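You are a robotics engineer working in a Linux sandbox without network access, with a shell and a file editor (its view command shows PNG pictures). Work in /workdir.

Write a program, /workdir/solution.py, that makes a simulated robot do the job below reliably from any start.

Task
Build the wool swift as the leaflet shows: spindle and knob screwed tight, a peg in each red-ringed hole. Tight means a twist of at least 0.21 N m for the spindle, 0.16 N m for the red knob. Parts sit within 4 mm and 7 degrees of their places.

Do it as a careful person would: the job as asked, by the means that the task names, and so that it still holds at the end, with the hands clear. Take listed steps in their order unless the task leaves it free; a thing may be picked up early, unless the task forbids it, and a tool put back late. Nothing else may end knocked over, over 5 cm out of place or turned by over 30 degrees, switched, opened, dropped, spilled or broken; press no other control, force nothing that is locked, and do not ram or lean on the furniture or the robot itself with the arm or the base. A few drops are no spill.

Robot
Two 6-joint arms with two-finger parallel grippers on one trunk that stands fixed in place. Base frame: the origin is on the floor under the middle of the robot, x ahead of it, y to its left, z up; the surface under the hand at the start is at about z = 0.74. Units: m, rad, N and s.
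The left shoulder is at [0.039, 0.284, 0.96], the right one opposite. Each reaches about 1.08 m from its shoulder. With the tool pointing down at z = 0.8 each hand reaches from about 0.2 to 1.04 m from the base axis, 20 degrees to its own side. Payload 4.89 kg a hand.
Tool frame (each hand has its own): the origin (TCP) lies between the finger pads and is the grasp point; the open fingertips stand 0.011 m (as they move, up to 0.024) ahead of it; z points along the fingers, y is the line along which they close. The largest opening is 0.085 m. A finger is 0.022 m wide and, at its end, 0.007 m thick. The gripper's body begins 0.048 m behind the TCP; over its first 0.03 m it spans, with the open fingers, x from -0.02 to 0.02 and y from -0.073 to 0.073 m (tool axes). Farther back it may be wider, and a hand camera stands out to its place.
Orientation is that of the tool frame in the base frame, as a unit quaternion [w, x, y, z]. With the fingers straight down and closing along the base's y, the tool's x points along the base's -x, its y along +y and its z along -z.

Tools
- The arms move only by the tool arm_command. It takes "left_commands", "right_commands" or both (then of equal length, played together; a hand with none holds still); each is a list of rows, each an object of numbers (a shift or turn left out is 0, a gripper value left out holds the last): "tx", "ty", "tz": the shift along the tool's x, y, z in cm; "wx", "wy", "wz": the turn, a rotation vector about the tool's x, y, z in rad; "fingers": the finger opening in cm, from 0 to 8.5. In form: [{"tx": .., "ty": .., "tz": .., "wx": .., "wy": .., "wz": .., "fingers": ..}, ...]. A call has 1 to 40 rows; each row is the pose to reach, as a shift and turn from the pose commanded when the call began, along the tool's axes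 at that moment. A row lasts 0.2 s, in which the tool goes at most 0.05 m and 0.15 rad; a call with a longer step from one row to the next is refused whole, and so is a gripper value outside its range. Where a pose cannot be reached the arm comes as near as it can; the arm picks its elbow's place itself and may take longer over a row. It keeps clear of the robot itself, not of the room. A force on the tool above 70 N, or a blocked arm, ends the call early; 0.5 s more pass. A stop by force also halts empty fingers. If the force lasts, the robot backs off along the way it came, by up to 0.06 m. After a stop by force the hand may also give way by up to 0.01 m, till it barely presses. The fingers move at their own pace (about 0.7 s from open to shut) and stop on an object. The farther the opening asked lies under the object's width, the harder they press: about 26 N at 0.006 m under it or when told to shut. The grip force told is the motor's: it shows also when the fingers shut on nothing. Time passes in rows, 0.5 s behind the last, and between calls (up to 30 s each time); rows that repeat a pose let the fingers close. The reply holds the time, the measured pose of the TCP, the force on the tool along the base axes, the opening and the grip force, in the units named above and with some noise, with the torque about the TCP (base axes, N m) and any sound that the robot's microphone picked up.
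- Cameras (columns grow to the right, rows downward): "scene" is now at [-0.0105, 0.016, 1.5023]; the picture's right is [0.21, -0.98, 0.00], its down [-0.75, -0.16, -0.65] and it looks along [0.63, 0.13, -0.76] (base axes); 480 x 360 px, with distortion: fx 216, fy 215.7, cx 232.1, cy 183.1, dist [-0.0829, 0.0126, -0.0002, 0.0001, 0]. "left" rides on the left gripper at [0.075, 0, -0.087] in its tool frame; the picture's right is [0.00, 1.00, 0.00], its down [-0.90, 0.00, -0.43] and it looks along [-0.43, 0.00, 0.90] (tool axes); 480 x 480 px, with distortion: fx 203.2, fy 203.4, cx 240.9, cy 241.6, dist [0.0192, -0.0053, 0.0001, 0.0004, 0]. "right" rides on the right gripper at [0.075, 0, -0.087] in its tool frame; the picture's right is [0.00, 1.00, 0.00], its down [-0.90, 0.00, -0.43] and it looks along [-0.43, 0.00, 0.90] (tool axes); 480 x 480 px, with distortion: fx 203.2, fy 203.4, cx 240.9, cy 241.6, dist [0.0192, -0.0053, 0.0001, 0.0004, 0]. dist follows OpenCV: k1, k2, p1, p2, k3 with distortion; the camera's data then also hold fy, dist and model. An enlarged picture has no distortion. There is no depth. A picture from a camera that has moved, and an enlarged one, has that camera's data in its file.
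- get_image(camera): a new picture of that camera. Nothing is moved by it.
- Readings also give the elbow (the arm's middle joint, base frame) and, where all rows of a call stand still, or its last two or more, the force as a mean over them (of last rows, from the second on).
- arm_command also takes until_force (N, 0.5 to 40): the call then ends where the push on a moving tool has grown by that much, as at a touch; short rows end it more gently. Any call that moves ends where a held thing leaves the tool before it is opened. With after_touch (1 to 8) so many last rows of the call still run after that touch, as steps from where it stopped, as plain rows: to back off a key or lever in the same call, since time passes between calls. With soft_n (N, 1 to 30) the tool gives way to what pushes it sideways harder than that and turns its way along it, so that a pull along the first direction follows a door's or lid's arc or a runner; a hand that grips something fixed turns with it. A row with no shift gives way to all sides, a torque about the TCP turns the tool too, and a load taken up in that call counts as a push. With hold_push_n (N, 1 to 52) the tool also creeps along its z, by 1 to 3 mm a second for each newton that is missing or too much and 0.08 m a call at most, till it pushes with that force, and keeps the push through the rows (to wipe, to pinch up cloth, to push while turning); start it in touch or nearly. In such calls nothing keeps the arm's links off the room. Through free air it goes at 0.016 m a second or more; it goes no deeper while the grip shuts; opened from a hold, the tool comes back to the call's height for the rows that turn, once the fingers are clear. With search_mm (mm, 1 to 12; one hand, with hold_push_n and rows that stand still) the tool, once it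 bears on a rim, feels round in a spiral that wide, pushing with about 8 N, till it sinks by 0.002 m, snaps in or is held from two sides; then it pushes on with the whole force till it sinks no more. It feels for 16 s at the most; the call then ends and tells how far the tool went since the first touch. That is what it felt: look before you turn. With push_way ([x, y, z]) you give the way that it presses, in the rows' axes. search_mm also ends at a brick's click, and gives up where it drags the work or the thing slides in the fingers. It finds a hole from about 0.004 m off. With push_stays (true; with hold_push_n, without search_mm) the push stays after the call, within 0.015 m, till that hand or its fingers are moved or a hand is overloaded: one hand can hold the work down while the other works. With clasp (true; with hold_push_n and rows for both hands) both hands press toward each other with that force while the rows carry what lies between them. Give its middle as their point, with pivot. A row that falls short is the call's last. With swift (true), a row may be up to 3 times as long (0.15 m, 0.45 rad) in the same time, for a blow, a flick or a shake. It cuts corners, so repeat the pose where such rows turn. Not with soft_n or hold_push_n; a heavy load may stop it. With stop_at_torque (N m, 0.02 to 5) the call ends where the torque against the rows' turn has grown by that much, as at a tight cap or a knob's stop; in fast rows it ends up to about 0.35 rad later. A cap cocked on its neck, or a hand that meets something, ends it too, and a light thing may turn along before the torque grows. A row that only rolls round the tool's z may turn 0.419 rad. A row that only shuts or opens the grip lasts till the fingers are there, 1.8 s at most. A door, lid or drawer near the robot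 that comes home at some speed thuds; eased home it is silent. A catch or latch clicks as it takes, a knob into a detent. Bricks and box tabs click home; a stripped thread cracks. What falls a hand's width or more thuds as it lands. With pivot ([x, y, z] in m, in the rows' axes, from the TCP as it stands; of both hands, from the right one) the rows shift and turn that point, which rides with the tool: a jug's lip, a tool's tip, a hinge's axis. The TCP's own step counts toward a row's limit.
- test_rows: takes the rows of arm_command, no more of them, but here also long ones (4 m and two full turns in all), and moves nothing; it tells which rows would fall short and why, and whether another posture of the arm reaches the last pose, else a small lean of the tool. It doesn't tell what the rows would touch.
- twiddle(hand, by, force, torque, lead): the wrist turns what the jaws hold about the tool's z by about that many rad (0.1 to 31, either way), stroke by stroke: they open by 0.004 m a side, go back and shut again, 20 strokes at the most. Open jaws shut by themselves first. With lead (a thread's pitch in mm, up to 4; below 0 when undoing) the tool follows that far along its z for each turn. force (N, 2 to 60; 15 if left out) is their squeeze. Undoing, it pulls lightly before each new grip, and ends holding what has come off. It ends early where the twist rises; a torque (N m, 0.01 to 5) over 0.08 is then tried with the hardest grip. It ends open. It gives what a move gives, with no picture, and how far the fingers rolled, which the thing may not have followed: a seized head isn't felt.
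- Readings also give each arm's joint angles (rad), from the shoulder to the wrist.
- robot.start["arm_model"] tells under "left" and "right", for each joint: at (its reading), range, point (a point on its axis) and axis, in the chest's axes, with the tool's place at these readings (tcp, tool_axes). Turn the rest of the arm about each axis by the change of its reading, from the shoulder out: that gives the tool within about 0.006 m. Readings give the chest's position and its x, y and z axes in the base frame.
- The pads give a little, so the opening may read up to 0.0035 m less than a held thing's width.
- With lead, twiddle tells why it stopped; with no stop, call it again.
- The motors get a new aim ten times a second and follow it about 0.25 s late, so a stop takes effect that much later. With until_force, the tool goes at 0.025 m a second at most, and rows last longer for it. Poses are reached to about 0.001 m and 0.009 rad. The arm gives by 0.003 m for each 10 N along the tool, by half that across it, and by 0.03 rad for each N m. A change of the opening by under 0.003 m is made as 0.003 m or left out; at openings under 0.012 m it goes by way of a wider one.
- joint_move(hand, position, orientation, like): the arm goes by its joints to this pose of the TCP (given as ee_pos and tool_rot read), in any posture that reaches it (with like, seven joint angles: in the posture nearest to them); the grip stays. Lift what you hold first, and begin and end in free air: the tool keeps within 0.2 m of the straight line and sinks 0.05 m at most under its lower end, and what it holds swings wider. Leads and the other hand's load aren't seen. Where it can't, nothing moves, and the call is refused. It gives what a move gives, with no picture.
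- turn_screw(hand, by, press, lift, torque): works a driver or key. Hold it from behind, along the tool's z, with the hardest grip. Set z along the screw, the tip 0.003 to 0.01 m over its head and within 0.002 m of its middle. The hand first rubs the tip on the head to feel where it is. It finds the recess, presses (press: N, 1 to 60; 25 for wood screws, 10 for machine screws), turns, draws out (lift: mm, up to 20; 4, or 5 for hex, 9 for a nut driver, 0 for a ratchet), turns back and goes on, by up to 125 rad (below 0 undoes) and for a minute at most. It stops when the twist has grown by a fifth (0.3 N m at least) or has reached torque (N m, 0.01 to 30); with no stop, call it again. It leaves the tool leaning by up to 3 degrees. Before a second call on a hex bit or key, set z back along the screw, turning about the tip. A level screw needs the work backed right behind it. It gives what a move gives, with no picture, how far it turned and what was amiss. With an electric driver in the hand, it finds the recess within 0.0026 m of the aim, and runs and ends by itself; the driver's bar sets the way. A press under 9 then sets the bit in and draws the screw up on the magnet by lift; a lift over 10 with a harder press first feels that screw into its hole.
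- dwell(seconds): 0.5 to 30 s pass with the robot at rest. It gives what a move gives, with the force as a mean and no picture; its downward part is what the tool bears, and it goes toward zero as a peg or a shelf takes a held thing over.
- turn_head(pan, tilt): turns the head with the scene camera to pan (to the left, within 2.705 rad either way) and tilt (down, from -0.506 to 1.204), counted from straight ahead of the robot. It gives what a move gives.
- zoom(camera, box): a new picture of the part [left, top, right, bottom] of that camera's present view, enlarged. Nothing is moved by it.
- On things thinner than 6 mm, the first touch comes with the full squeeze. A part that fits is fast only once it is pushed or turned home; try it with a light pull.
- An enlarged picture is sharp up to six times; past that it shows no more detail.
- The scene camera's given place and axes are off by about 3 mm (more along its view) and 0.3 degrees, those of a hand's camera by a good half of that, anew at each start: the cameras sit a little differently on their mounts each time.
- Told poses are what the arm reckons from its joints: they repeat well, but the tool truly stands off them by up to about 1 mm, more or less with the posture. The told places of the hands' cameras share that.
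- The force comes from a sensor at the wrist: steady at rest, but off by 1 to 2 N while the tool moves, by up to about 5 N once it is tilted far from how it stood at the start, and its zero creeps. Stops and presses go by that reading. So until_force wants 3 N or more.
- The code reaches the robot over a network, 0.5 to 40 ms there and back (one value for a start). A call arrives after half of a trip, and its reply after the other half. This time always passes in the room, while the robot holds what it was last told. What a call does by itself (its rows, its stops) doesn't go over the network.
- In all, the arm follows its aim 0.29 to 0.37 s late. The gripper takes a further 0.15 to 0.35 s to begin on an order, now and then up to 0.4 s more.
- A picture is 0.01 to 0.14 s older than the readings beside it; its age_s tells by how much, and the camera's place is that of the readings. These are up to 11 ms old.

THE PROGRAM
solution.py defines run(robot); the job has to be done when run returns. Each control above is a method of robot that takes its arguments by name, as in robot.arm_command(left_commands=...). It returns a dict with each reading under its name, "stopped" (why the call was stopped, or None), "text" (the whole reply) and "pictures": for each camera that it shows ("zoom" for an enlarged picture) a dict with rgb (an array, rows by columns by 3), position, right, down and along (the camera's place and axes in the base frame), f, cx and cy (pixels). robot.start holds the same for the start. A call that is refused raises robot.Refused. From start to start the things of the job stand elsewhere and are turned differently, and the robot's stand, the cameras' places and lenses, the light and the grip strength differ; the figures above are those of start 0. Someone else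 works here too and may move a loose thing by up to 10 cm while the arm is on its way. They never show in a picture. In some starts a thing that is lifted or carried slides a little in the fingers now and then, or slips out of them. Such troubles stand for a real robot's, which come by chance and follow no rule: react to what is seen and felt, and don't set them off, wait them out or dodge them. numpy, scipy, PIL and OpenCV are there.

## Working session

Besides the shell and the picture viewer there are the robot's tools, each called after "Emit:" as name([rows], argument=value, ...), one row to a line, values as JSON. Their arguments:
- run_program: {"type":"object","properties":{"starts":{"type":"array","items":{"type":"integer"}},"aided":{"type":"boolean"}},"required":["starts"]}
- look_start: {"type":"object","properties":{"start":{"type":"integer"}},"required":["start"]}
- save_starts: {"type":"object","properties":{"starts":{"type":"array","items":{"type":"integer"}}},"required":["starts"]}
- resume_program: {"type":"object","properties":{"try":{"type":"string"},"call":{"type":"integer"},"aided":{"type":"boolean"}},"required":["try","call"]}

Start 0 reads:
time_s: 0.0
left_ee_pos: [0.6629, 0.1903, 1.0316]
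left_tool_rot: [0.0, 0.0, 1.0, 0.0]
left_contact_force: [0.0, 0.0, 0.0]
left_torque: [0.0, 0.0, 0.0]
left_grip_width: 0.0851
left_grasp_force: 0.0
left_joint angles: [0.155, 0.356, 0.0, 1.433, 1.789, 1.571, 0.154]
left_elbow: [0.2059, 0.3901, 1.3581]
right_ee_pos: [0.6289, -0.3463, 1.0873]
right_tool_rot: [0.0, 0.0, 1.0, 0.0]
right_contact_force: [0.0, 0.0, 0.0]
right_torque: [0.0, 0.0, 0.0]
right_grip_width: 0.0851
right_grasp_force: 0.0
right_joint angles: [-0.106, 0.164, 0.0, 1.536, 1.7, 1.571, -0.106]
right_elbow: [0.129, -0.4201, 1.379]
chest position: [0.0002, -0.0002, 0.96]
chest axes: [[1.0, -0.0002, 0.0], [0.0002, 1.0, 0.0], [0.0, 0.0, 1.0]]
head pan, tilt: [0.209, 0.869]
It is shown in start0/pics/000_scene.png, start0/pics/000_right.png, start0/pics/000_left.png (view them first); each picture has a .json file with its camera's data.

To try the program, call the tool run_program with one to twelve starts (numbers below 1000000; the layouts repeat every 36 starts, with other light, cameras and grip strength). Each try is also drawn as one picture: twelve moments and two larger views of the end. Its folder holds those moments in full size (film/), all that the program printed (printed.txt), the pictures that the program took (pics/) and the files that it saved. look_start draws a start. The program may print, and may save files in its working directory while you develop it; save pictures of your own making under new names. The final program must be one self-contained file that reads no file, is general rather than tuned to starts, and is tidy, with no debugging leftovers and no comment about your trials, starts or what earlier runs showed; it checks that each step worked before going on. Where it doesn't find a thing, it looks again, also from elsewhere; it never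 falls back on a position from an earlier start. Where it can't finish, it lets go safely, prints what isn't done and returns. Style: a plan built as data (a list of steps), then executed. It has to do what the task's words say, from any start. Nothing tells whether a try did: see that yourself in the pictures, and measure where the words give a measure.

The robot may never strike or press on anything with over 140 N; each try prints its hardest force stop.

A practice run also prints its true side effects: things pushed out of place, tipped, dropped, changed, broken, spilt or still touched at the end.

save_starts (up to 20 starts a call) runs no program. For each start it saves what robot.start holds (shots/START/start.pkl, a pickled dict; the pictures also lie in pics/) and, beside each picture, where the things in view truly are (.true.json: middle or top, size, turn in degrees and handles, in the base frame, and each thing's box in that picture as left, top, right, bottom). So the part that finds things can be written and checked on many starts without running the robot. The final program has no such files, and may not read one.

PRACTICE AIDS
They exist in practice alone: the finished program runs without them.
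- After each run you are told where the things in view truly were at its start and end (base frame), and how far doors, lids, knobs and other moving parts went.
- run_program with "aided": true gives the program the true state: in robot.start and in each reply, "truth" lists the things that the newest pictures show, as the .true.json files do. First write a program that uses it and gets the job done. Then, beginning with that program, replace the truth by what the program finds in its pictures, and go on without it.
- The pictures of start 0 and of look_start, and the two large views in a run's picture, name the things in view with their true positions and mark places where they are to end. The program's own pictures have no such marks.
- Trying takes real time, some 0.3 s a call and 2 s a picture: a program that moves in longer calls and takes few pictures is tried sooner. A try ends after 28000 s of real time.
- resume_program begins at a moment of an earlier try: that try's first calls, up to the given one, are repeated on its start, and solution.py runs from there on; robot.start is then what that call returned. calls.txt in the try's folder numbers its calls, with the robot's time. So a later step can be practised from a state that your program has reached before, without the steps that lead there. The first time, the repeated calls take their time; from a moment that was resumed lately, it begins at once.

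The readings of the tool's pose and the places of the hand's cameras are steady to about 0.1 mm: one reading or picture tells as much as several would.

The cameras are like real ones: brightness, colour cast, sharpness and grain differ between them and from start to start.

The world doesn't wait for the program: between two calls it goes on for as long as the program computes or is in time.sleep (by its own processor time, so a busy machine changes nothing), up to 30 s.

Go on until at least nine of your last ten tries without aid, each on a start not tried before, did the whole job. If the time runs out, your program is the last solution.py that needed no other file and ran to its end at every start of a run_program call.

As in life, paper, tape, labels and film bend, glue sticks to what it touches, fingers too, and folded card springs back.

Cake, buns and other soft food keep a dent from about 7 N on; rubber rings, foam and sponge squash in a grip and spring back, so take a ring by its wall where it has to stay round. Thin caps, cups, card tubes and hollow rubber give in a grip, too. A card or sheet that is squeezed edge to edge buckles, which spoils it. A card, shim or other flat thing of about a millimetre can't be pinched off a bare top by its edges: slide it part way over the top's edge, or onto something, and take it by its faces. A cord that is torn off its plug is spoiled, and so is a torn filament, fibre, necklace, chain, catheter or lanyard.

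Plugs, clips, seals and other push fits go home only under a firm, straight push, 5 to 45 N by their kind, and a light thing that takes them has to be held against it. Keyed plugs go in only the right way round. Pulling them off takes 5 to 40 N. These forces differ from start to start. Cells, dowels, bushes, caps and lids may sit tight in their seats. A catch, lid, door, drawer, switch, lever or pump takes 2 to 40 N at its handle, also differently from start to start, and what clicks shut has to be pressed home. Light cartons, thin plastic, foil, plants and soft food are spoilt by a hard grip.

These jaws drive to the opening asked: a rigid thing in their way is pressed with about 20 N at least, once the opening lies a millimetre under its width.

```bash
cd /workdir; ls -laR . | head -50; for f in start0/pics/*.json; do echo $f; cat $f; echo; done; nproc; python3 -V
```

```text
.:
total 16
drwxr-xr-x  4 agent agent 4096 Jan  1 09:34 .
drwxr-xr-x 22 root  root  4096 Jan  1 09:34 ..
drwxr-xr-x  2 agent agent 4096 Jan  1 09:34 pics
drwxr-xr-x  3 agent agent 4096 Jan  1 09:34 start0

./pics:
total 8
drwxr-xr-x 2 agent agent 4096 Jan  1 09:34 .
drwxr-xr-x 4 agent agent 4096 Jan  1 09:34 ..

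./start0:
total 12
drwxr-xr-x 3 agent agent 4096 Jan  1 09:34 .
drwxr-xr-x 4 agent agent 4096 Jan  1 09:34 ..
drwxr-xr-x 2 agent agent 4096 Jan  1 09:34 pics

./start0/pics:
total 932
drwxr-xr-x 2 agent agent   4096 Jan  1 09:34 .
drwxr-xr-x 3 agent agent   4096 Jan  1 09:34 ..
-rw-r--r-- 1 agent agent    273 Jan  1  1970 000_left.json
-rw-r--r-- 1 agent agent 290205 Jan  1  1970 000_left.png
-rw-r--r-- 1 agent agent    274 Jan  1  1970 000_right.json
-rw-r--r-- 1 agent agent 337008 Jan  1  1970 000_right.png
-rw-r--r-- 1 agent agent    274 Jan  1  1970 000_scene.json
-rw-r--r-- 1 agent agent 301871 Jan  1  1970 000_scene.png
start0/pics/000_left.json
{"position": [0.5887, 0.189, 1.1185], "right": [-0.0006, 1.0, -0.0001], "down": [0.9029, 0.0006, 0.4298], "along": [0.4298, 0.0002, -0.9029], "f": 203.2, "cx": 240.9, "cy": 241.6, "fy": 203.4, "dist": [0.0192, -0.0053, 0.0001, 0.0004, 0], "model": "radial", "age_s": 0.048}
start0/pics/000_right.json
{"position": [0.5543, -0.3468, 1.1733], "right": [-0.0007, 1.0, 0.0003], "down": [0.9026, 0.0005, 0.4304], "along": [0.4304, 0.0005, -0.9026], "f": 203.2, "cx": 240.9, "cy": 241.6, "fy": 203.4, "dist": [0.0192, -0.0053, 0.0001, 0.0004, 0], "model": "radial", "age_s": 0.027}
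start0/pics/000_scene.json
{"position": [-0.0105, 0.016, 1.5023], "right": [0.2071, -0.9783, 0.0], "down": [-0.7476, -0.1583, -0.645], "along": [0.631, 0.1336, -0.7642], "f": 216.0, "cx": 232.1, "cy": 183.1, "fy": 215.7, "dist": [-0.0829, 0.0126, -0.0002, 0.0001, 0], "model": "radial", "age_s": 0.04}
2
Python 3.13.15
```

View /workdir/start0/pics/000_scene.png

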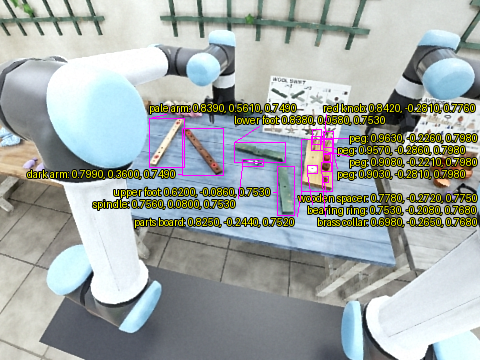

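View /workdir/start0/pics/000_left.png

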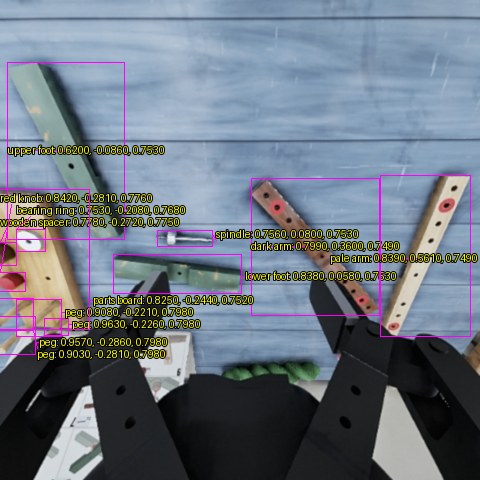

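View /workdir/start0/pics/000_right.png

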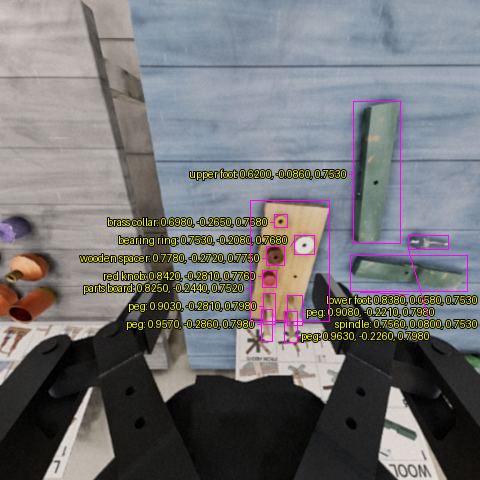

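```bash
cd /workdir; cat > solution.py <<'EOF'
import numpy as np
from PIL import Image
def run(robot):
    print(robot.start.keys())
    print(robot.start['text'])
    print(robot.start.get('truth'))
    print(robot.start['arm_model'])
    for i,box in enumerate([[255,70,345,140],[262,75,305,108],[298,80,340,112],[262,103,305,135],[298,108,340,140],[290,125,350,195],[220,135,300,215],[140,110,230,180]]):
        r=robot.zoom(camera='scene',box=box)
        print(r.keys(), r['text'], {k:(v if k!='rgb' else v.shape) for k,v in r['pictures']['zoom'].items()})
EOF
```

```text
(no output)
```

Emit:
run_program(starts=[0], aided=true)

```text
start 0: the program ran to its end; ended at 0 s after 8 calls; force stops 0; side effects: none; picture: runs/001_start0/film.png
truly, at the start (base frame, m): lower foot middle [0.838, 0.058, 0.753], turned 81.0 degrees; upper foot middle [0.62, -0.086, 0.753], turned -171.0 degrees; wooden spacer middle [0.778, -0.272, 0.775], turned -95.0 degrees; bearing ring middle [0.753, -0.208, 0.768], turned -95.0 degrees; dark arm middle [0.799, 0.36, 0.749], turned 44.0 degrees; pale arm middle [0.839, 0.561, 0.749], turned 0.0 degrees; brass collar middle [0.698, -0.265, 0.768], turned -95.0 degrees; peg middle [0.963, -0.226, 0.798], turned -95.0 degrees; peg middle [0.957, -0.286, 0.798], turned -95.0 degrees; peg middle [0.908, -0.221, 0.798], turned -95.0 degrees; peg middle [0.903, -0.281, 0.798], turned -95.0 degrees; spindle middle [0.756, 0.08, 0.753], turned 82.0 degrees; red knob middle [0.842, -0.281, 0.776], turned -95.0 degrees; parts board middle [0.825, -0.244, 0.752], turned -95.0 degrees
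truly, at the end (base frame, m): lower foot middle [0.838, 0.058, 0.753], turned 81.0 degrees; upper foot middle [0.62, -0.086, 0.753], turned -171.0 degrees; wooden spacer middle [0.778, -0.272, 0.775], turned -95.0 degrees; bearing ring middle [0.753, -0.208, 0.768], turned -95.0 degrees; dark arm middle [0.799, 0.36, 0.749], turned 44.0 degrees; pale arm middle [0.839, 0.561, 0.749], turned 0.0 degrees; brass collar middle [0.698, -0.265, 0.768], turned -95.0 degrees; peg middle [0.963, -0.226, 0.798], turned -95.0 degrees; peg middle [0.957, -0.286, 0.798], turned -95.0 degrees; peg middle [0.908, -0.221, 0.798], turned -95.0 degrees; peg middle [0.903, -0.281, 0.798], turned -95.0 degrees; spindle middle [0.756, 0.08, 0.753], turned 82.0 degrees; red knob middle [0.842, -0.281, 0.776], turned -95.0 degrees; parts board middle [0.825, -0.244, 0.752], turned -95.0 degrees
'cy': 1127.4, 'age_s': 0.024, 'rgb': (358, 480, 3)}
dict_keys(['stopped', 'text', '10.22 times; it has an f, cx and cy of its own', 'truth', 'pictures']) 10.22 times; it has an f, cx and cy of its own {'position': array([-0.0105,  0.016 ,  1.5023]), 'right': array([ 0.2073, -0.9783,  0.    ]), 'down': array([-0.7476, -0.1584, -0.645 ]), 'along': array([ 0.631 ,  0.1337, -0.7642]), 'f': 2207.2, 'cx': -676.2, 'cy': 1097.7, 'age_s': 0.044, 'rgb': (358, 480, 3)}
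dict_keys(['stopped', 'text', '10.69 times; it has an f, cx and cy of its own', 'truth', 'pictures']) 10.69 times; it has an f, cx and cy of its own {'position': array([-0.0105,  0.016 ,  1.5023]), 'right': array([ 0.2073, -0.9783,  0.    ]), 'down': array([-0.7476, -0.1584, -0.645 ]), 'along': array([ 0.631 ,  0.1337, -0.7642]), 'f': 2308.1, 'cx': -318.7, 'cy': 875.4, 'age_s': 0.02, 'rgb': (358, 480, 3)}
dict_keys(['stopped', 'text', '10.56 times; it has an f, cx and cy of its own', 'truth', 'pictures']) 10.56 times; it has an f, cx and cy of its own {'position': array([-0.0105,  0.016 ,  1.5023]), 'right': array([ 0.2073, -0.9783,  0.    ]), 'down': array([-0.7476, -0.1584, -0.645 ]), 'along': array([ 0.631 ,  0.1337, -0.7642]), 'f': 2282.0, 'cx': -699.6, 'cy': 818.9, 'age_s': 0.02, 'rgb': (358, 480, 3)}
dict_keys(['stopped', 'text', '4.96 times; it has an f, cx and cy of its own', 'truth', 'pictures']) 4.96 times; it has an f, cx and cy of its own {'position': array([-0.0105,  0.016 ,  1.5023]), 'right': array([ 0.2073, -0.9783,  0.    ]), 'down': array([-0.7476, -0.1584, -0.645 ]), 'along': array([ 0.631 ,  0.1337, -0.7642]), 'f': 1071.4, 'cx': -206.2, 'cy': 297.4, 'age_s': 0.04, 'rgb': (358, 480, 3)}
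dict_keys(['stopped', 'text', '4.42 times; it has an f, cx and cy of its own', 'truth', 'pictures']) 4.42 times; it has an f, cx and cy of its own {'position': array([-0.0105,  0.016 ,  1.5023]), 'right': array([ 0.2073, -0.9783,  0.    ]), 'down': array([-0.7476, -0.1584, -0.645 ]), 'along': array([ 0.631 ,  0.1337, -0.7642]), 'f': 954.9, 'cx': 114.9, 'cy': 215.5, 'age_s': 0.05, 'rgb': (358, 480, 3)}
dict_keys(['stopped', 'text', '4.98 times; it has an f, cx and cy of its own', 'truth', 'pictures']) 4.98 times; it has an f, cx and cy of its own {'position': array([-0.0105,  0.016 ,  1.5023]), 'right': array([ 0.2073, -0.9783,  0.    ]), 'down': array([-0.7476, -0.1584, -0.645 ]), 'along': array([ 0.631 ,  0.1337, -0.7642]), 'f': 1075.7, 'cx': 480.2, 'cy': 373.6, 'age_s': 0.037, 'rgb': (358, 480, 3)}
```

Emit:
save_starts(starts=[0,1,2,3,4,5,6,7,8,9,10,11,12,13,14,15,16,17,18,19])

```text
shots/0: start.pkl, pics/000_scene.true.json, pics/000_right.true.json, pics/000_left.true.json
shots/1: start.pkl, pics/000_scene.true.json, pics/000_right.true.json, pics/000_left.true.json
shots/2: start.pkl, pics/000_scene.true.json, pics/000_right.true.json, pics/000_left.true.json
shots/3: start.pkl, pics/000_scene.true.json, pics/000_right.true.json, pics/000_left.true.json
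shots/4: start.pkl, pics/000_scene.true.json, pics/000_right.true.json, pics/000_left.true.json
shots/5: start.pkl, pics/000_scene.true.json, pics/000_right.true.json, pics/000_left.true.json
shots/6: start.pkl, pics/000_scene.true.json, pics/000_right.true.json, pics/000_left.true.json
shots/7: start.pkl, pics/000_scene.true.json, pics/000_right.true.json, pics/000_left.true.json
shots/8: start.pkl, pics/000_scene.true.json, pics/000_right.true.json, pics/000_left.true.json
shots/9: start.pkl, pics/000_scene.true.json, pics/000_right.true.json, pics/000_left.true.json
shots/10: start.pkl, pics/000_scene.true.json, pics/000_right.true.json, pics/000_left.true.json
shots/11: start.pkl, pics/000_scene.true.json, pics/000_right.true.json, pics/000_left.true.json
shots/12: start.pkl, pics/000_scene.true.json, pics/000_right.true.json, pics/000_left.true.json
shots/13: start.pkl, pics/000_scene.true.json, pics/000_right.true.json, pics/000_left.true.json
shots/14: start.pkl, pics/000_scene.true.json, pics/000_right.true.json, pics/000_left.true.json
shots/15: start.pkl, pics/000_scene.true.json, pics/000_right.true.json, pics/000_left.true.json
shots/16: start.pkl, pics/000_scene.true.json, pics/000_right.true.json, pics/000_left.true.json
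shots/17: start.pkl, pics/000_scene.true.json, pics/000_right.true.json, pics/000_left.true.json
shots/18: start.pkl, pics/000_scene.true.json, pics/000_right.true.json, pics/000_left.true.json
shots/19: start.pkl, pics/000_scene.true.json, pics/000_right.true.json, pics/000_left.true.json
```

```bash
cd /workdir; ls -R runs/001_start0 | head -60; head -c 7000 runs/001_start0/printed.txt; echo; cat shots/0/pics/000_scene.true.json
```

```text
runs/001_start0:
calls.txt
film
film.png
pics
printed.txt
solution.py

runs/001_start0/film:
00_0s.png
01_0s.png
02_0s.png
03_0s.png
04_0s.png
05_0s.png
06_0s.png
07_0s.png
08_0s.png
09_0s.png
10_0s.png
11_0s.png

runs/001_start0/pics:
000_left.json
000_left.png
000_right.json
000_right.png
000_scene.json
000_scene.png
001_zoom.json
001_zoom.png
002_zoom.json
002_zoom.png
003_zoom.json
003_zoom.png
004_zoom.json
004_zoom.png
005_zoom.json
005_zoom.png
006_zoom.json
006_zoom.png
007_zoom.json
007_zoom.png
008_zoom.json
008_zoom.png
dict_keys(['stopped', 'text', 'time_s', 'left_ee_pos', 'left_tool_rot', 'left_contact_force', 'left_torque', 'left_grip_width', 'left_grasp_force', 'left_joint angles', 'left_elbow', 'right_ee_pos', 'right_tool_rot', 'right_contact_force', 'right_torque', 'right_grip_width', 'right_grasp_force', 'right_joint angles', 'right_elbow', 'chest position', 'chest axes', 'head pan, tilt', 'truth', 'pictures', 'arm_model'])
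time_s: 0.0
left_ee_pos: [0.6629, 0.1903, 1.0316]
left_tool_rot: [0.0, 0.0, 1.0, 0.0]
left_contact_force: [0.0, 0.0, 0.0]
left_torque: [0.0, 0.0, 0.0]
left_grip_width: 0.0851
left_grasp_force: 0.0
left_joint angles: [0.155, 0.356, 0.0, 1.433, 1.789, 1.571, 0.154]
left_elbow: [0.2059, 0.3901, 1.3581]
right_ee_pos: [0.6289, -0.3463, 1.0873]
right_tool_rot: [0.0, 0.0, 1.0, 0.0]
right_contact_force: [0.0, 0.0, 0.0]
right_torque: [0.0, 0.0, 0.0]
right_grip_width: 0.0851
right_grasp_force: 0.0
right_joint angles: [-0.106, 0.164, 0.0, 1.536, 1.7, 1.571, -0.106]
right_elbow: [0.129, -0.4201, 1.379]
chest position: [0.0002, -0.0002, 0.96]
chest axes: [[1.0, -0.0002, 0.0], [0.0002, 1.0, 0.0], [0.0, 0.0, 1.0]]
head pan, tilt: [0.209, 0.869]
[{'name': 'lower foot', 'centre': [0.838, 0.058, 0.753], 'size': [0.26, 0.045, 0.026], 'yaw': 81.0, 'tilt': 0, 'foot_top_z': [0.74, 0.766]}, {'name': 'upper foot', 'centre': [0.62, -0.086, 0.753], 'size': [0.26, 0.045, 0.026], 'yaw': -171.0, 'tilt': 0, 'foot_top_z': [0.74, 0.766]}, {'name': 'wooden spacer', 'centre': [0.778, -0.272, 0.775], 'size': [0.036, 0.038, 0.022], 'yaw': -95.0, 'tilt': 0, 'foot_top_z': [0.764, 0.786]}, {'name': 'bearing ring', 'centre': [0.753, -0.208, 0.768], 'size': [0.04, 0.042, 0.009], 'yaw': -95.0, 'tilt': 0, 'foot_top_z': [0.764, 0.773]}, {'name': 'dark arm', 'centre': [0.799, 0.36, 0.749], 'size': [0.4, 0.036, 0.018], 'yaw': 44.0, 'tilt': 0, 'foot_top_z': [0.74, 0.758]}, {'name': 'pale arm', 'centre': [0.839, 0.561, 0.749], 'size': [0.4, 0.036, 0.018], 'yaw': 0.0, 'tilt': 0, 'foot_top_z': [0.74, 0.758]}, {'name': 'brass collar', 'centre': [0.698, -0.265, 0.768], 'size': [0.025, 0.026, 0.009], 'yaw': -95.0, 'tilt': 0, 'foot_top_z': [0.764, 0.773]}, {'name': 'peg', 'centre': [0.963, -0.226, 0.798], 'size': [0.019, 0.019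, 0.101], 'yaw': -95.0, 'tilt': 0, 'foot_top_z': [0.748, 0.849]}, {'name': 'peg', 'centre': [0.957, -0.286, 0.798], 'size': [0.019, 0.019, 0.101], 'yaw': -95.0, 'tilt': 0, 'foot_top_z': [0.748, 0.849]}, {'name': 'peg', 'centre': [0.908, -0.221, 0.798], 'size': [0.019, 0.019, 0.101], 'yaw': -95.0, 'tilt': 0, 'foot_top_z': [0.748, 0.849]}, {'name': 'peg', 'centre': [0.903, -0.281, 0.798], 'size': [0.019, 0.019, 0.101], 'yaw': -95.0, 'tilt': 0, 'foot_top_z': [0.748, 0.849]}, {'name': 'spindle', 'centre': [0.756, 0.08, 0.753], 'size': [0.032, 0.032, 0.106], 'yaw': 82.0, 'tilt': 100, 'foot_top_z': [0.728, 0.777]}, {'name': 'red knob', 'centre': [0.842, -0.281, 0.776], 'size': [0.034, 0.034, 0.025], 'yaw': -95.0, 'tilt': 0, 'foot_top_z': [0.764, 0.789]}, {'name': 'parts board', 'centre': [0.825, -0.244, 0.752], 'size': [0.13, 0.32, 0.024], 'yaw': -95.0, 'tilt': 0, 'foot_top_z': [0.74, 0.764]}]
{'left': {'at': [0.15446, 0.3564, 0.0, 1.43204, 1.78826, 1.57045, 0.15429], 'range': [[-2.96706, 2.96706], [-1.65806, 1.95477], [0.0, 0.0], [0.03491, 2.86234], [-1.15192, 4.76475], [-2.96706, 2.96706], [-3.05433, 3.05433]], 'point': [[0.06, 0.42, 0.0], [0.0388, 0.2836, 0.0], [0.0388, 0.2836, 0.0], [0.2055, 0.3903, 0.3983], [0.5837, 0.3313, 0.3136], [0.5641, 0.2058, 0.3136], [0.6629, 0.1904, 0.2135]], 'axis': [[0.0, 0.0, -1.0], [0.1539, 0.9881, 0.0], [0.0, 0.0, 0.0], [0.1539, 0.9881, 0.0], [-0.1539, -0.9881, 0.0], [0.9881, -0.1539, -0.0003], [0.0004, 0.0003, 1.0]], 'slides': [False, False, False, False, False, False, False], 'tcp': [0.6628, 0.1904, 0.0715], 'tool_axes': [[-1.0, 0.0002, 0.0004], [0.0002, 1.0, -0.0003], [-0.0004, -0.0003, -1.0]]}, 'right': {'at': [-0.10681, 0.16319, 0.0, 1.53589, 1.69925, 1.57097, -0.10647], 'range': [[-2.96706, 2.96706], [-1.65806, 1.95477], [0.0, 0.0], [0.03491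, 2.86234], [-1.15192, 4.76475], [-2.96706, 2.96706], [-3.05433, 3.05433]], 'point': [[0.06, -0.42, 0.0], [0.0747, -0.2828, 0.0], [0.0747, -0.2828, 0.0], [0.1294, -0.4204, 0.4193], [0.516, -0.4618, 0.3692], [0.5295, -0.3355, 0.3692], [0.629, -0.3462, 0.2692]], 'axis': [[0.0, 0.0, 1.0], [0.1065, 0.9943, 0.0], [0.0, 0.0, 0.0], [0.1065, 0.9943, 0.0], [-0.1065, -0.9943, 0.0], [-0.9943, 0.1065, -0.0001], [0.0001, -0.0002, -1.0]], 'slides': [False, False, False, False, False, False, False], 'tcp': [0.629, -0.3462, 0.1271], 'tool_axes': [[-1.0, 0.0002, -0.0001], [0.0002, 1.0, -0.0002], [0.0001, -0.0002, -1.0]]}}
dict_keys(['stopped', 'text', '4.76 times; it has an f, cx and cy of its own', 'truth', 'pictures']) 4.76 times; it has an f, cx and cy of its own {'position': array([-0.0105,  0.016 ,  1.5023]), 'right': array([ 0.2072, -0.9783,  0.    ]), 'down': array([-0.7476, -0.1584, -0.645 ]), 'along': array([ 0.631 ,  0.1337, -0.7642]), 'f': 1029.0, 'cx': -96.3, 'cy': 564.7, 'age_s': 0.047, 'rgb': (358, 480, 3)}
dict_keys(['stopped', 'text', '10.11 times; it has an f, cx and cy of its own', 'truth', 'pictures']) 10.11 times; it has an f, cx and cy of its own {'position': array([-0.0105,  0.016 ,  1.5023]), 'right': array([ 0.2073, -0.9783,  0.    ]), 'down': array([-0.7476, -0.1584, -0.645 ]), 'along': array([ 0.631 ,  0.1337, -0.7642]), 'f': 2183.3, 'cx': -292.8, 'cy': 1127.4, 'age_s': 0.024, 'rgb': (358, 480, 3)}
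dict_keys(['stopped', 'text', '10.22 times; it has an f, cx and cy of its own', 'truth', 'pictures']) 10.22 times; it has an f, cx and cy of its own {'position': array([-0.0105,  0.016 ,  1.5023]), 'right': array([ 0.2073, -0.9783,  0.    ]), 'down': array([-0.7476, -0.1584, -0.645 ]), 'along': array([ 0.631 ,  0.1337, -0.7642]), 'f': 2207.2, 'cx': -676.2, 'cy': 1097.7, 'age_s': 0.044, 'rgb': (358, 480, 3)}
dict_keys(['stopped', 'text', '10.69 times; it has an f, cx and cy of its own', 'truth', 'pictures']) 10.69 times; it has an f, cx and cy of its own {'position': array([-0.0105,  0.016 ,  1.5023]), 'right': array([ 0.2073, -0.9783,  0.    ]), 'down': array([-0.7476, -0.1584, -0.645 ]), 'along': array([ 0.631 ,  0.1337, -0.7642]), 'f': 2308.1, 'cx': -318.7, 'cy': 875.4, 'age_s': 0.02, 'rgb': (358, 480, 3)}
dict_keys(['stopped', 'text', '10.56 times; it has an f, cx and cy of its own', 'truth', 'pictures']) 10.56 times; it has an f, cx and cy of its own {'position': array([-0.0105,  0.016 ,  1.5023]), 'right': array([ 0.2073, -0.9783,  0.    ]), 'down': array([-0.7476, -0.1584, -0.645 ]), 'along': array([ 0.631 ,  0.1337, -0.7642]), 'f': 2282.0, 'cx': -699.6, 'cy': 818.9, 'age_s': 0.02, 'rgb': (358, 480, 3)}
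dict_keys(['stopped', 'text', '4.96 times; it has an f, cx and cy of its own', 'truth', 'pictures']) 4.96 times; it has an f, cx and cy of its own {'position': array([-0.0105,  0.016 ,  1.5023]), 'right': array([ 0.2073, -0.9783,  0.    ]), 'down': array([-0.7476, -0.1584, -0.645 ]), 'along': array([ 0.631 , 
{"time_s": 0.0, "things": [{"name": "lower foot", "centre": [0.838, 0.058, 0.753], "size": [0.26, 0.045, 0.026], "yaw": 81.0, "tilt": 0, "foot_top_z": [0.74, 0.766], "box": [234, 142, 285, 162]}, {"name": "upper foot", "centre": [0.62, -0.086, 0.753], "size": [0.26, 0.045, 0.026], "yaw": -171.0, "tilt": 0, "foot_top_z": [0.74, 0.766], "box": [277, 166, 294, 215]}, {"name": "wooden spacer", "centre": [0.778, -0.272, 0.775], "size": [0.036, 0.038, 0.022], "yaw": -95.0, "tilt": 0, "foot_top_z": [0.764, 0.786], "box": [321, 162, 331, 171]}, {"name": "bearing ring", "centre": [0.753, -0.208, 0.768], "size": [0.04, 0.042, 0.009], "yaw": -95.0, "tilt": 0, "foot_top_z": [0.764, 0.773], "box": [307, 165, 317, 173]}, {"name": "dark arm", "centre": [0.799, 0.36, 0.749], "size": [0.4, 0.036, 0.018], "yaw": 44.0, "tilt": 0, "foot_top_z": [0.74, 0.758], "box": [182, 128, 223, 175]}, {"name": "pale arm", "centre": [0.839, 0.561, 0.749], "size": [0.4, 0.036, 0.018], "yaw": 0.0, "tilt": 0, "foot_top_z": [0.74, 0.758], "box": [149, 118, 184, 167]}, {"name": "brass collar", "centre": [0.698, -0.265, 0.768], "size": [0.025, 0.026, 0.009], "yaw": -95.0, "tilt": 0, "foot_top_z": [0.764, 0.773], "box": [322, 176, 328, 182]}, {"name": "peg", "centre": [0.963, -0.226, 0.798], "size": [0.019, 0.019, 0.101], "yaw": -95.0, "tilt": 0, "foot_top_z": [0.748, 0.849], "box": [312, 129, 321, 144]}, {"name": "peg", "centre": [0.957, -0.286, 0.798], "size": [0.019, 0.019, 0.101], "yaw": -95.0, "tilt":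 0, "foot_top_z": [0.748, 0.849], "box": [323, 131, 333, 147]}, {"name": "peg", "centre": [0.908, -0.221, 0.798], "size": [0.019, 0.019, 0.101], "yaw": -95.0, "tilt": 0, "foot_top_z": [0.748, 0.849], "box": [311, 136, 320, 150]}, {"name": "peg", "centre": [0.903, -0.281, 0.798], "size": [0.019, 0.019, 0.101], "yaw": -95.0, "tilt": 0, "foot_top_z": [0.748, 0.849], "box": [323, 138, 333, 153]}, {"name": "spindle", "centre": [0.756, 0.08, 0.753], "size": [0.032, 0.032, 0.106], "yaw": 82.0, "tilt": 100, "foot_top_z": [0.728, 0.777], "box": [242, 159, 263, 166]}, {"name": "red knob", "centre": [0.842, -0.281, 0.776], "size": [0.034, 0.034, 0.025], "yaw": -95.0, "tilt": 0, "foot_top_z": [0.764, 0.789], "box": [323, 154, 330, 161]}, {"name": "parts board", "centre": [0.825, -0.244, 0.752], "size": [0.13, 0.32, 0.024], "yaw": -95.0, "tilt": 0, "foot_top_z": [0.74, 0.764], "box": [301, 139, 332, 191]}]}
```

View /workdir/runs/001_start0/film.png

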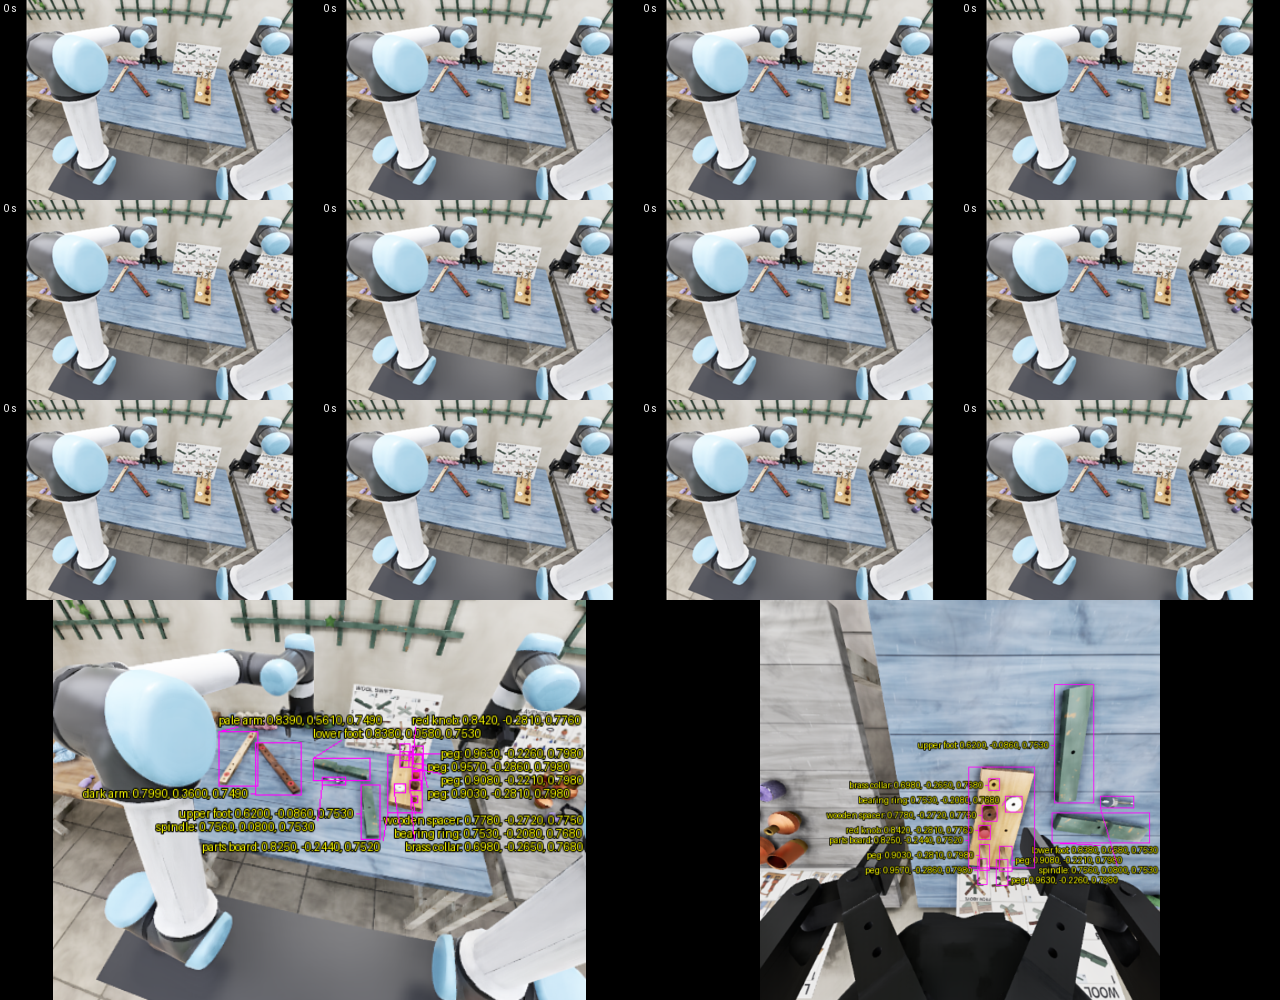

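```bash
cd /workdir; mkdir -p dev; cat > dev/mont.py <<'EOF'
import sys
from PIL import Image, ImageDraw
def mont(files,out,cols=3,scale=1.0,label=True):
    ims=[Image.open(f).convert('RGB') for f in files]
    w=int(max(i.width for i in ims)*scale);h=int(max(i.height for i in ims)*scale)
    rows=(len(ims)+cols-1)//cols
    M=Image.new('RGB',(w*cols,h*rows))
    for k,(i,f) in enumerate(zip(ims,files)):
        i=i.resize((int(i.width*scale),int(i.height*scale)),Image.LANCZOS)
        if label:
            d=ImageDraw.Draw(i); t='/'.join(f.split('/')[-3:]); d.rectangle([0,0,6*len(t),11],fill=(0,0,0)); d.text((1,0),t,fill=(255,255,0))
        M.paste(i,((k%cols)*w,(k//cols)*h))
    M.save(out)
if __name__=='__main__':
    mont(sys.argv[4:],sys.argv[1],int(sys.argv[2]),float(sys.argv[3]))
EOF
python3 dev/mont.py dev/a.png 1 2.4 runs/001_start0/pics/001_zoom.png; python3 dev/mont.py dev/b.png 2 1.3 runs/001_start0/pics/00[2-5]_zoom.png;python3 dev/mont.py dev/c.png 2 1.5 runs/001_start0/pics/00[6-8]_zoom.png
```

```text
(no output)
```

View /workdir/dev/a.png

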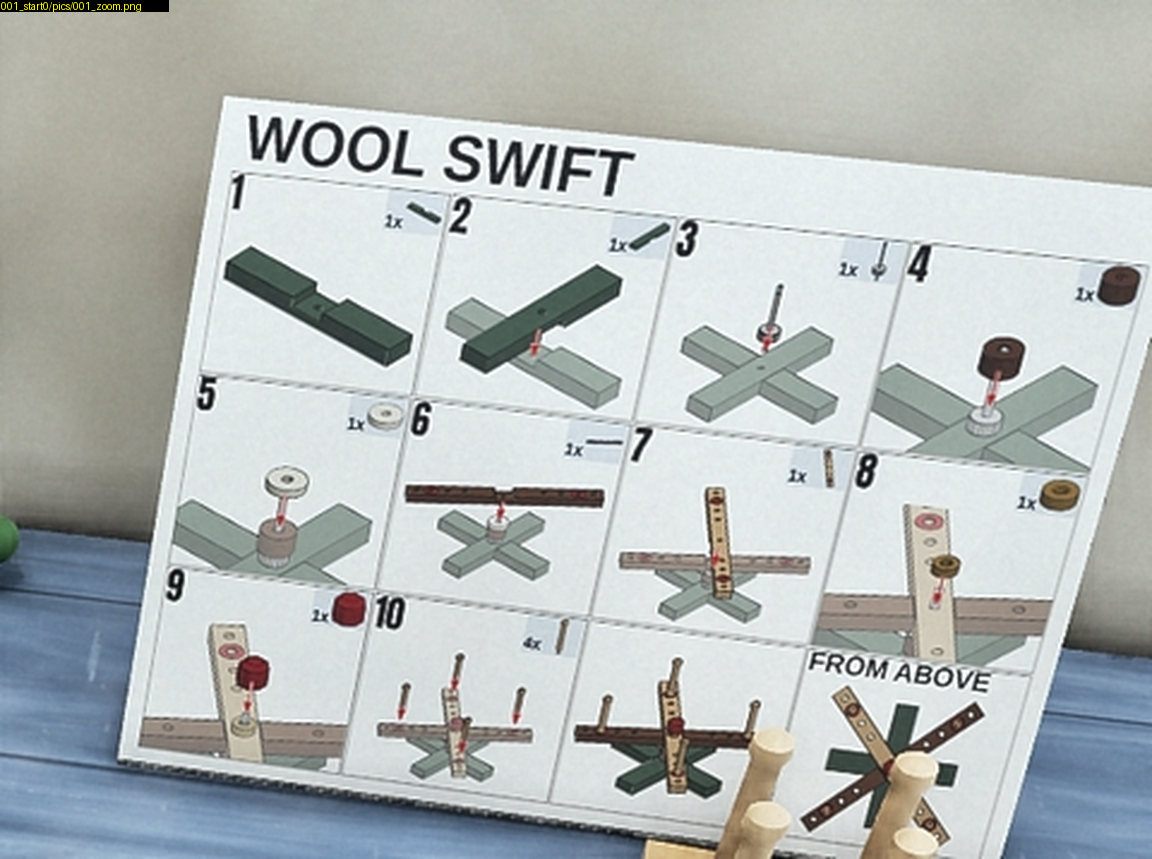

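View /workdir/dev/c.png

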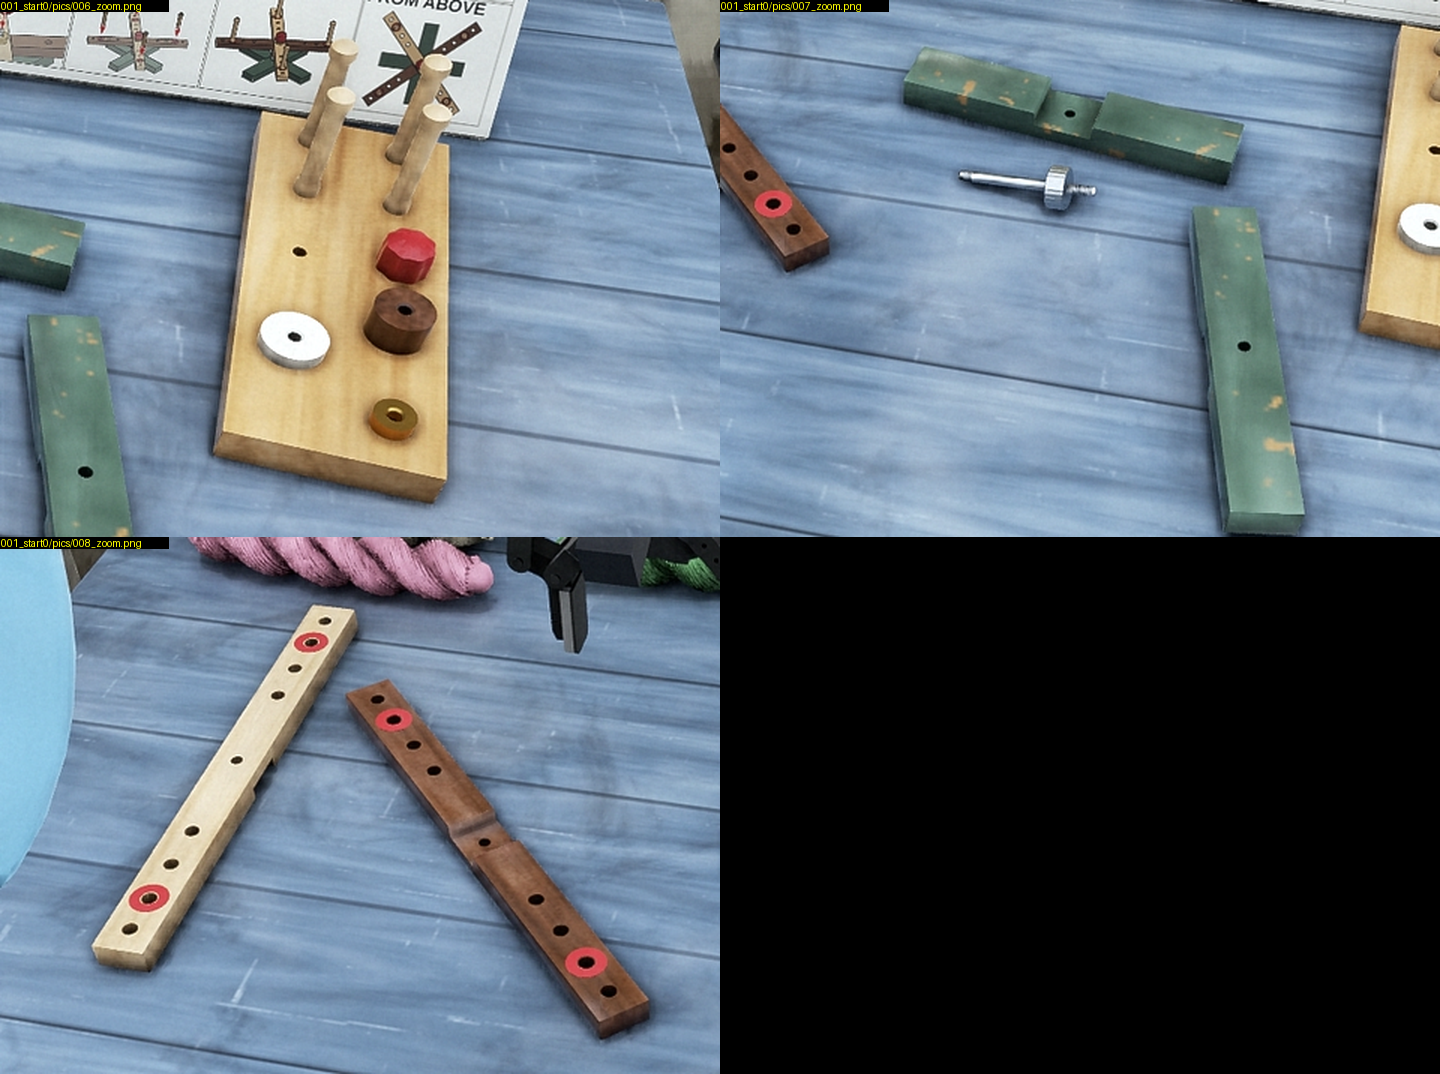

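```bash
cd /workdir; ls shots/1/pics; python3 dev/mont.py dev/a.png 4 1.0 shots/{0,1,2,3,4,5,6,7,8,9,10,11}/pics/000_scene.png; cat > dev/lay.py <<'EOF'
import json,glob,sys
for s in range(36):
    T={}
    fs=glob.glob(f'shots/{s}/pics/*.true.json')
    if not fs: continue
    for f in fs:
        for t in json.load(open(f))['things']:
            T[(t['name'],tuple(t['centre']))]=t
    print('start',s)
    for k,t in T.items():
        print('   ',t['name'],t['centre'],t['size'],t['yaw'],t['tilt'], {a:b for a,b in t.items() if a not in('name','centre','size','yaw','tilt','box','foot_top_z')} or '')
EOF
python3 dev/lay.py | head -90
```

```text
000_left.json
000_left.png
000_left.true.json
000_right.json
000_right.png
000_right.true.json
000_scene.json
000_scene.png
000_scene.true.json
start 0
    lower foot [0.838, 0.058, 0.753] [0.26, 0.045, 0.026] 81.0 0 
    upper foot [0.62, -0.086, 0.753] [0.26, 0.045, 0.026] -171.0 0 
    wooden spacer [0.778, -0.272, 0.775] [0.036, 0.038, 0.022] -95.0 0 
    bearing ring [0.753, -0.208, 0.768] [0.04, 0.042, 0.009] -95.0 0 
    dark arm [0.799, 0.36, 0.749] [0.4, 0.036, 0.018] 44.0 0 
    pale arm [0.839, 0.561, 0.749] [0.4, 0.036, 0.018] 0.0 0 
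    brass collar [0.698, -0.265, 0.768] [0.025, 0.026, 0.009] -95.0 0 
    peg [0.963, -0.226, 0.798] [0.019, 0.019, 0.101] -95.0 0 
    peg [0.957, -0.286, 0.798] [0.019, 0.019, 0.101] -95.0 0 
    peg [0.908, -0.221, 0.798] [0.019, 0.019, 0.101] -95.0 0 
    peg [0.903, -0.281, 0.798] [0.019, 0.019, 0.101] -95.0 0 
    spindle [0.756, 0.08, 0.753] [0.032, 0.032, 0.106] 82.0 100 
    red knob [0.842, -0.281, 0.776] [0.034, 0.034, 0.025] -95.0 0 
    parts board [0.825, -0.244, 0.752] [0.13, 0.32, 0.024] -95.0 0 
start 1
    lower foot [0.813, 0.265, 0.753] [0.26, 0.045, 0.026] -166.0 0 
    upper foot [0.719, 0.091, 0.753] [0.26, 0.045, 0.026] -34.0 0 
    wooden spacer [0.669, -0.144, 0.775] [0.036, 0.038, 0.022] -90.0 0 
    bearing ring [0.638, -0.082, 0.768] [0.04, 0.042, 0.009] -90.0 0 
    dark arm [0.878, 0.43, 0.749] [0.4, 0.036, 0.018] 9.0 0 
    pale arm [0.822, 0.638, 0.749] [0.4, 0.036, 0.018] 5.0 0 
    brass collar [0.589, -0.145, 0.768] [0.025, 0.026, 0.009] -90.0 0 
    peg [0.848, -0.081, 0.798] [0.019, 0.019, 0.101] -90.0 0 
    peg [0.849, -0.141, 0.798] [0.019, 0.019, 0.101] -90.0 0 
    peg [0.793, -0.081, 0.798] [0.019, 0.019, 0.101] -90.0 0 
    peg [0.794, -0.141, 0.798] [0.019, 0.019, 0.101] -90.0 0 
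    spindle [0.842, -0.254, 0.753] [0.032, 0.032, 0.106] -178.0 100 
    red knob [0.734, -0.146, 0.776] [0.034, 0.034, 0.025] -90.0 0 
    parts board [0.713, -0.112, 0.752] [0.13, 0.32, 0.024] -90.0 0 
start 2
    lower foot [0.874, 0.145, 0.753] [0.26, 0.045, 0.026] -99.0 0 
    upper foot [0.75, 0.161, 0.753] [0.26, 0.045, 0.026] 106.0 0 
    wooden spacer [0.699, -0.274, 0.775] [0.036, 0.038, 0.022] -96.0 0 
    bearing ring [0.676, -0.209, 0.768] [0.04, 0.042, 0.009] -96.0 0 
    dark arm [0.692, 0.367, 0.749] [0.4, 0.036, 0.018] 170.0 0 
    pale arm [0.821, 0.487, 0.749] [0.4, 0.036, 0.018] -5.0 0 
    brass collar [0.62, -0.266, 0.768] [0.025, 0.026, 0.009] -96.0 0 
    peg [0.885, -0.231, 0.798] [0.019, 0.019, 0.101] -96.0 0 
    peg [0.879, -0.291, 0.798] [0.019, 0.019, 0.101] -96.0 0 
    peg [0.83, -0.225, 0.798] [0.019, 0.019, 0.101] -96.0 0 
    peg [0.824, -0.285, 0.798] [0.019, 0.019, 0.101] -96.0 0 
    spindle [0.846, -0.09, 0.753] [0.032, 0.032, 0.106] -24.0 100 
    red knob [0.764, -0.284, 0.776] [0.034, 0.034, 0.025] -96.0 0 
    parts board [0.747, -0.247, 0.752] [0.13, 0.32, 0.024] -96.0 0 
start 3
    lower foot [0.867, 0.168, 0.753] [0.26, 0.045, 0.026] -114.0 0 
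    upper foot [0.64, 0.024, 0.753] [0.26, 0.045, 0.026] 79.0 0 
    wooden spacer [0.7, -0.226, 0.775] [0.036, 0.038, 0.022] -88.0 0 
    bearing ring [0.668, -0.165, 0.768] [0.04, 0.042, 0.009] -88.0 0 
    dark arm [0.833, 0.44, 0.749] [0.4, 0.036, 0.018] -177.0 0 
    pale arm [0.621, 0.642, 0.749] [0.4, 0.036, 0.018] -46.0 0 
    brass collar [0.62, -0.228, 0.768] [0.025, 0.026, 0.009] -88.0 0 
    peg [0.878, -0.159, 0.798] [0.019, 0.019, 0.101] -88.0 0 
    peg [0.88, -0.219, 0.798] [0.019, 0.019, 0.101] -88.0 0 
    peg [0.823, -0.161, 0.798] [0.019, 0.019, 0.101] -88.0 0 
    peg [0.825, -0.221, 0.798] [0.019, 0.019, 0.101] -88.0 0 
    spindle [0.897, -0.031, 0.753] [0.032, 0.032, 0.106] 103.0 100 
    red knob [0.765, -0.227, 0.776] [0.034, 0.034, 0.025] -88.0 0 
    parts board [0.744, -0.193, 0.752] [0.13, 0.32, 0.024] -88.0 0 
start 4
    lower foot [0.877, 0.241, 0.753] [0.26, 0.045, 0.026] 4.0 0 
    upper foot [0.79, 0.098, 0.753] [0.26, 0.045, 0.026] -180.0 0 
    wooden spacer [0.605, -0.204, 0.775] [0.036, 0.038, 0.022] -96.0 0 
    bearing ring [0.581, -0.139, 0.768] [0.04, 0.042, 0.009] -96.0 0 
    dark arm [0.804, 0.368, 0.749] [0.4, 0.036, 0.018] -12.0 0 
    pale arm [0.755, 0.572, 0.749] [0.4, 0.036, 0.018] -16.0 0 
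    brass collar [0.525, -0.196, 0.768] [0.025, 0.026, 0.009] -96.0 0 
    peg [0.79, -0.161, 0.798] [0.019, 0.019, 0.101] -96.0 0 
    peg [0.784, -0.22, 0.798] [0.019, 0.019, 0.101] -96.0 0 
    peg [0.736, -0.155, 0.798] [0.019, 0.019, 0.101] -96.0 0 
    peg [0.73, -0.215, 0.798] [0.019, 0.019, 0.101] -96.0 0 
    spindle [0.552, 0.122, 0.753] [0.032, 0.032, 0.106] 122.0 100 
    red knob [0.669, -0.214, 0.776] [0.034, 0.034, 0.025] -96.0 0 
    parts board [0.653, -0.177, 0.752] [0.13, 0.32, 0.024] -96.0 0 
start 5
    lower foot [0.776, 0.185, 0.753] [0.26, 0.045, 0.026] 79.0 0 
    upper foot [0.71, -0.039, 0.753] [0.26, 0.045, 0.026] 157.0 0 
    wooden spacer [0.778, -0.26, 0.775] [0.036, 0.038, 0.022] -92.0 0 
    bearing ring [0.75, -0.197, 0.768] [0.04, 0.042, 0.009] -92.0 0 
    dark arm [0.821, 0.414, 0.749] [0.4, 0.036, 0.018] 6.0 0 
    pale arm [0.807, 0.643, 0.749] [0.4, 0.036, 0.018] -156.0 0 
    brass collar [0.698, -0.257, 0.768] [0.025, 0.026, 0.009] -92.0 0 
    peg [0.96, -0.204, 0.798] [0.019, 0.019, 0.101] -92.0 0 
    peg [0.958, -0.264, 0.798] [0.019, 0.019, 0.101] -92.0 0 
    peg [0.905, -0.202, 0.798] [0.019, 0.019, 0.101] -92.0 0 
    peg [0.903, -0.262, 0.798] [0.019, 0.019, 0.101] -92.0 0 
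    spindle [0.564, -0.202, 0.752] [0.032, 0.032, 0.106] -130.0 100 
    red knob [0.843, -0.265, 0.776] [0.034, 0.034, 0.025] -92.0 0 
    parts board [0.824, -0.23, 0.752] [0.13, 0.32, 0.024] -92.0 0 Exception ignored on flushing sys.stdout:
BrokenPipeError: [Errno 32] Broken pipe
```

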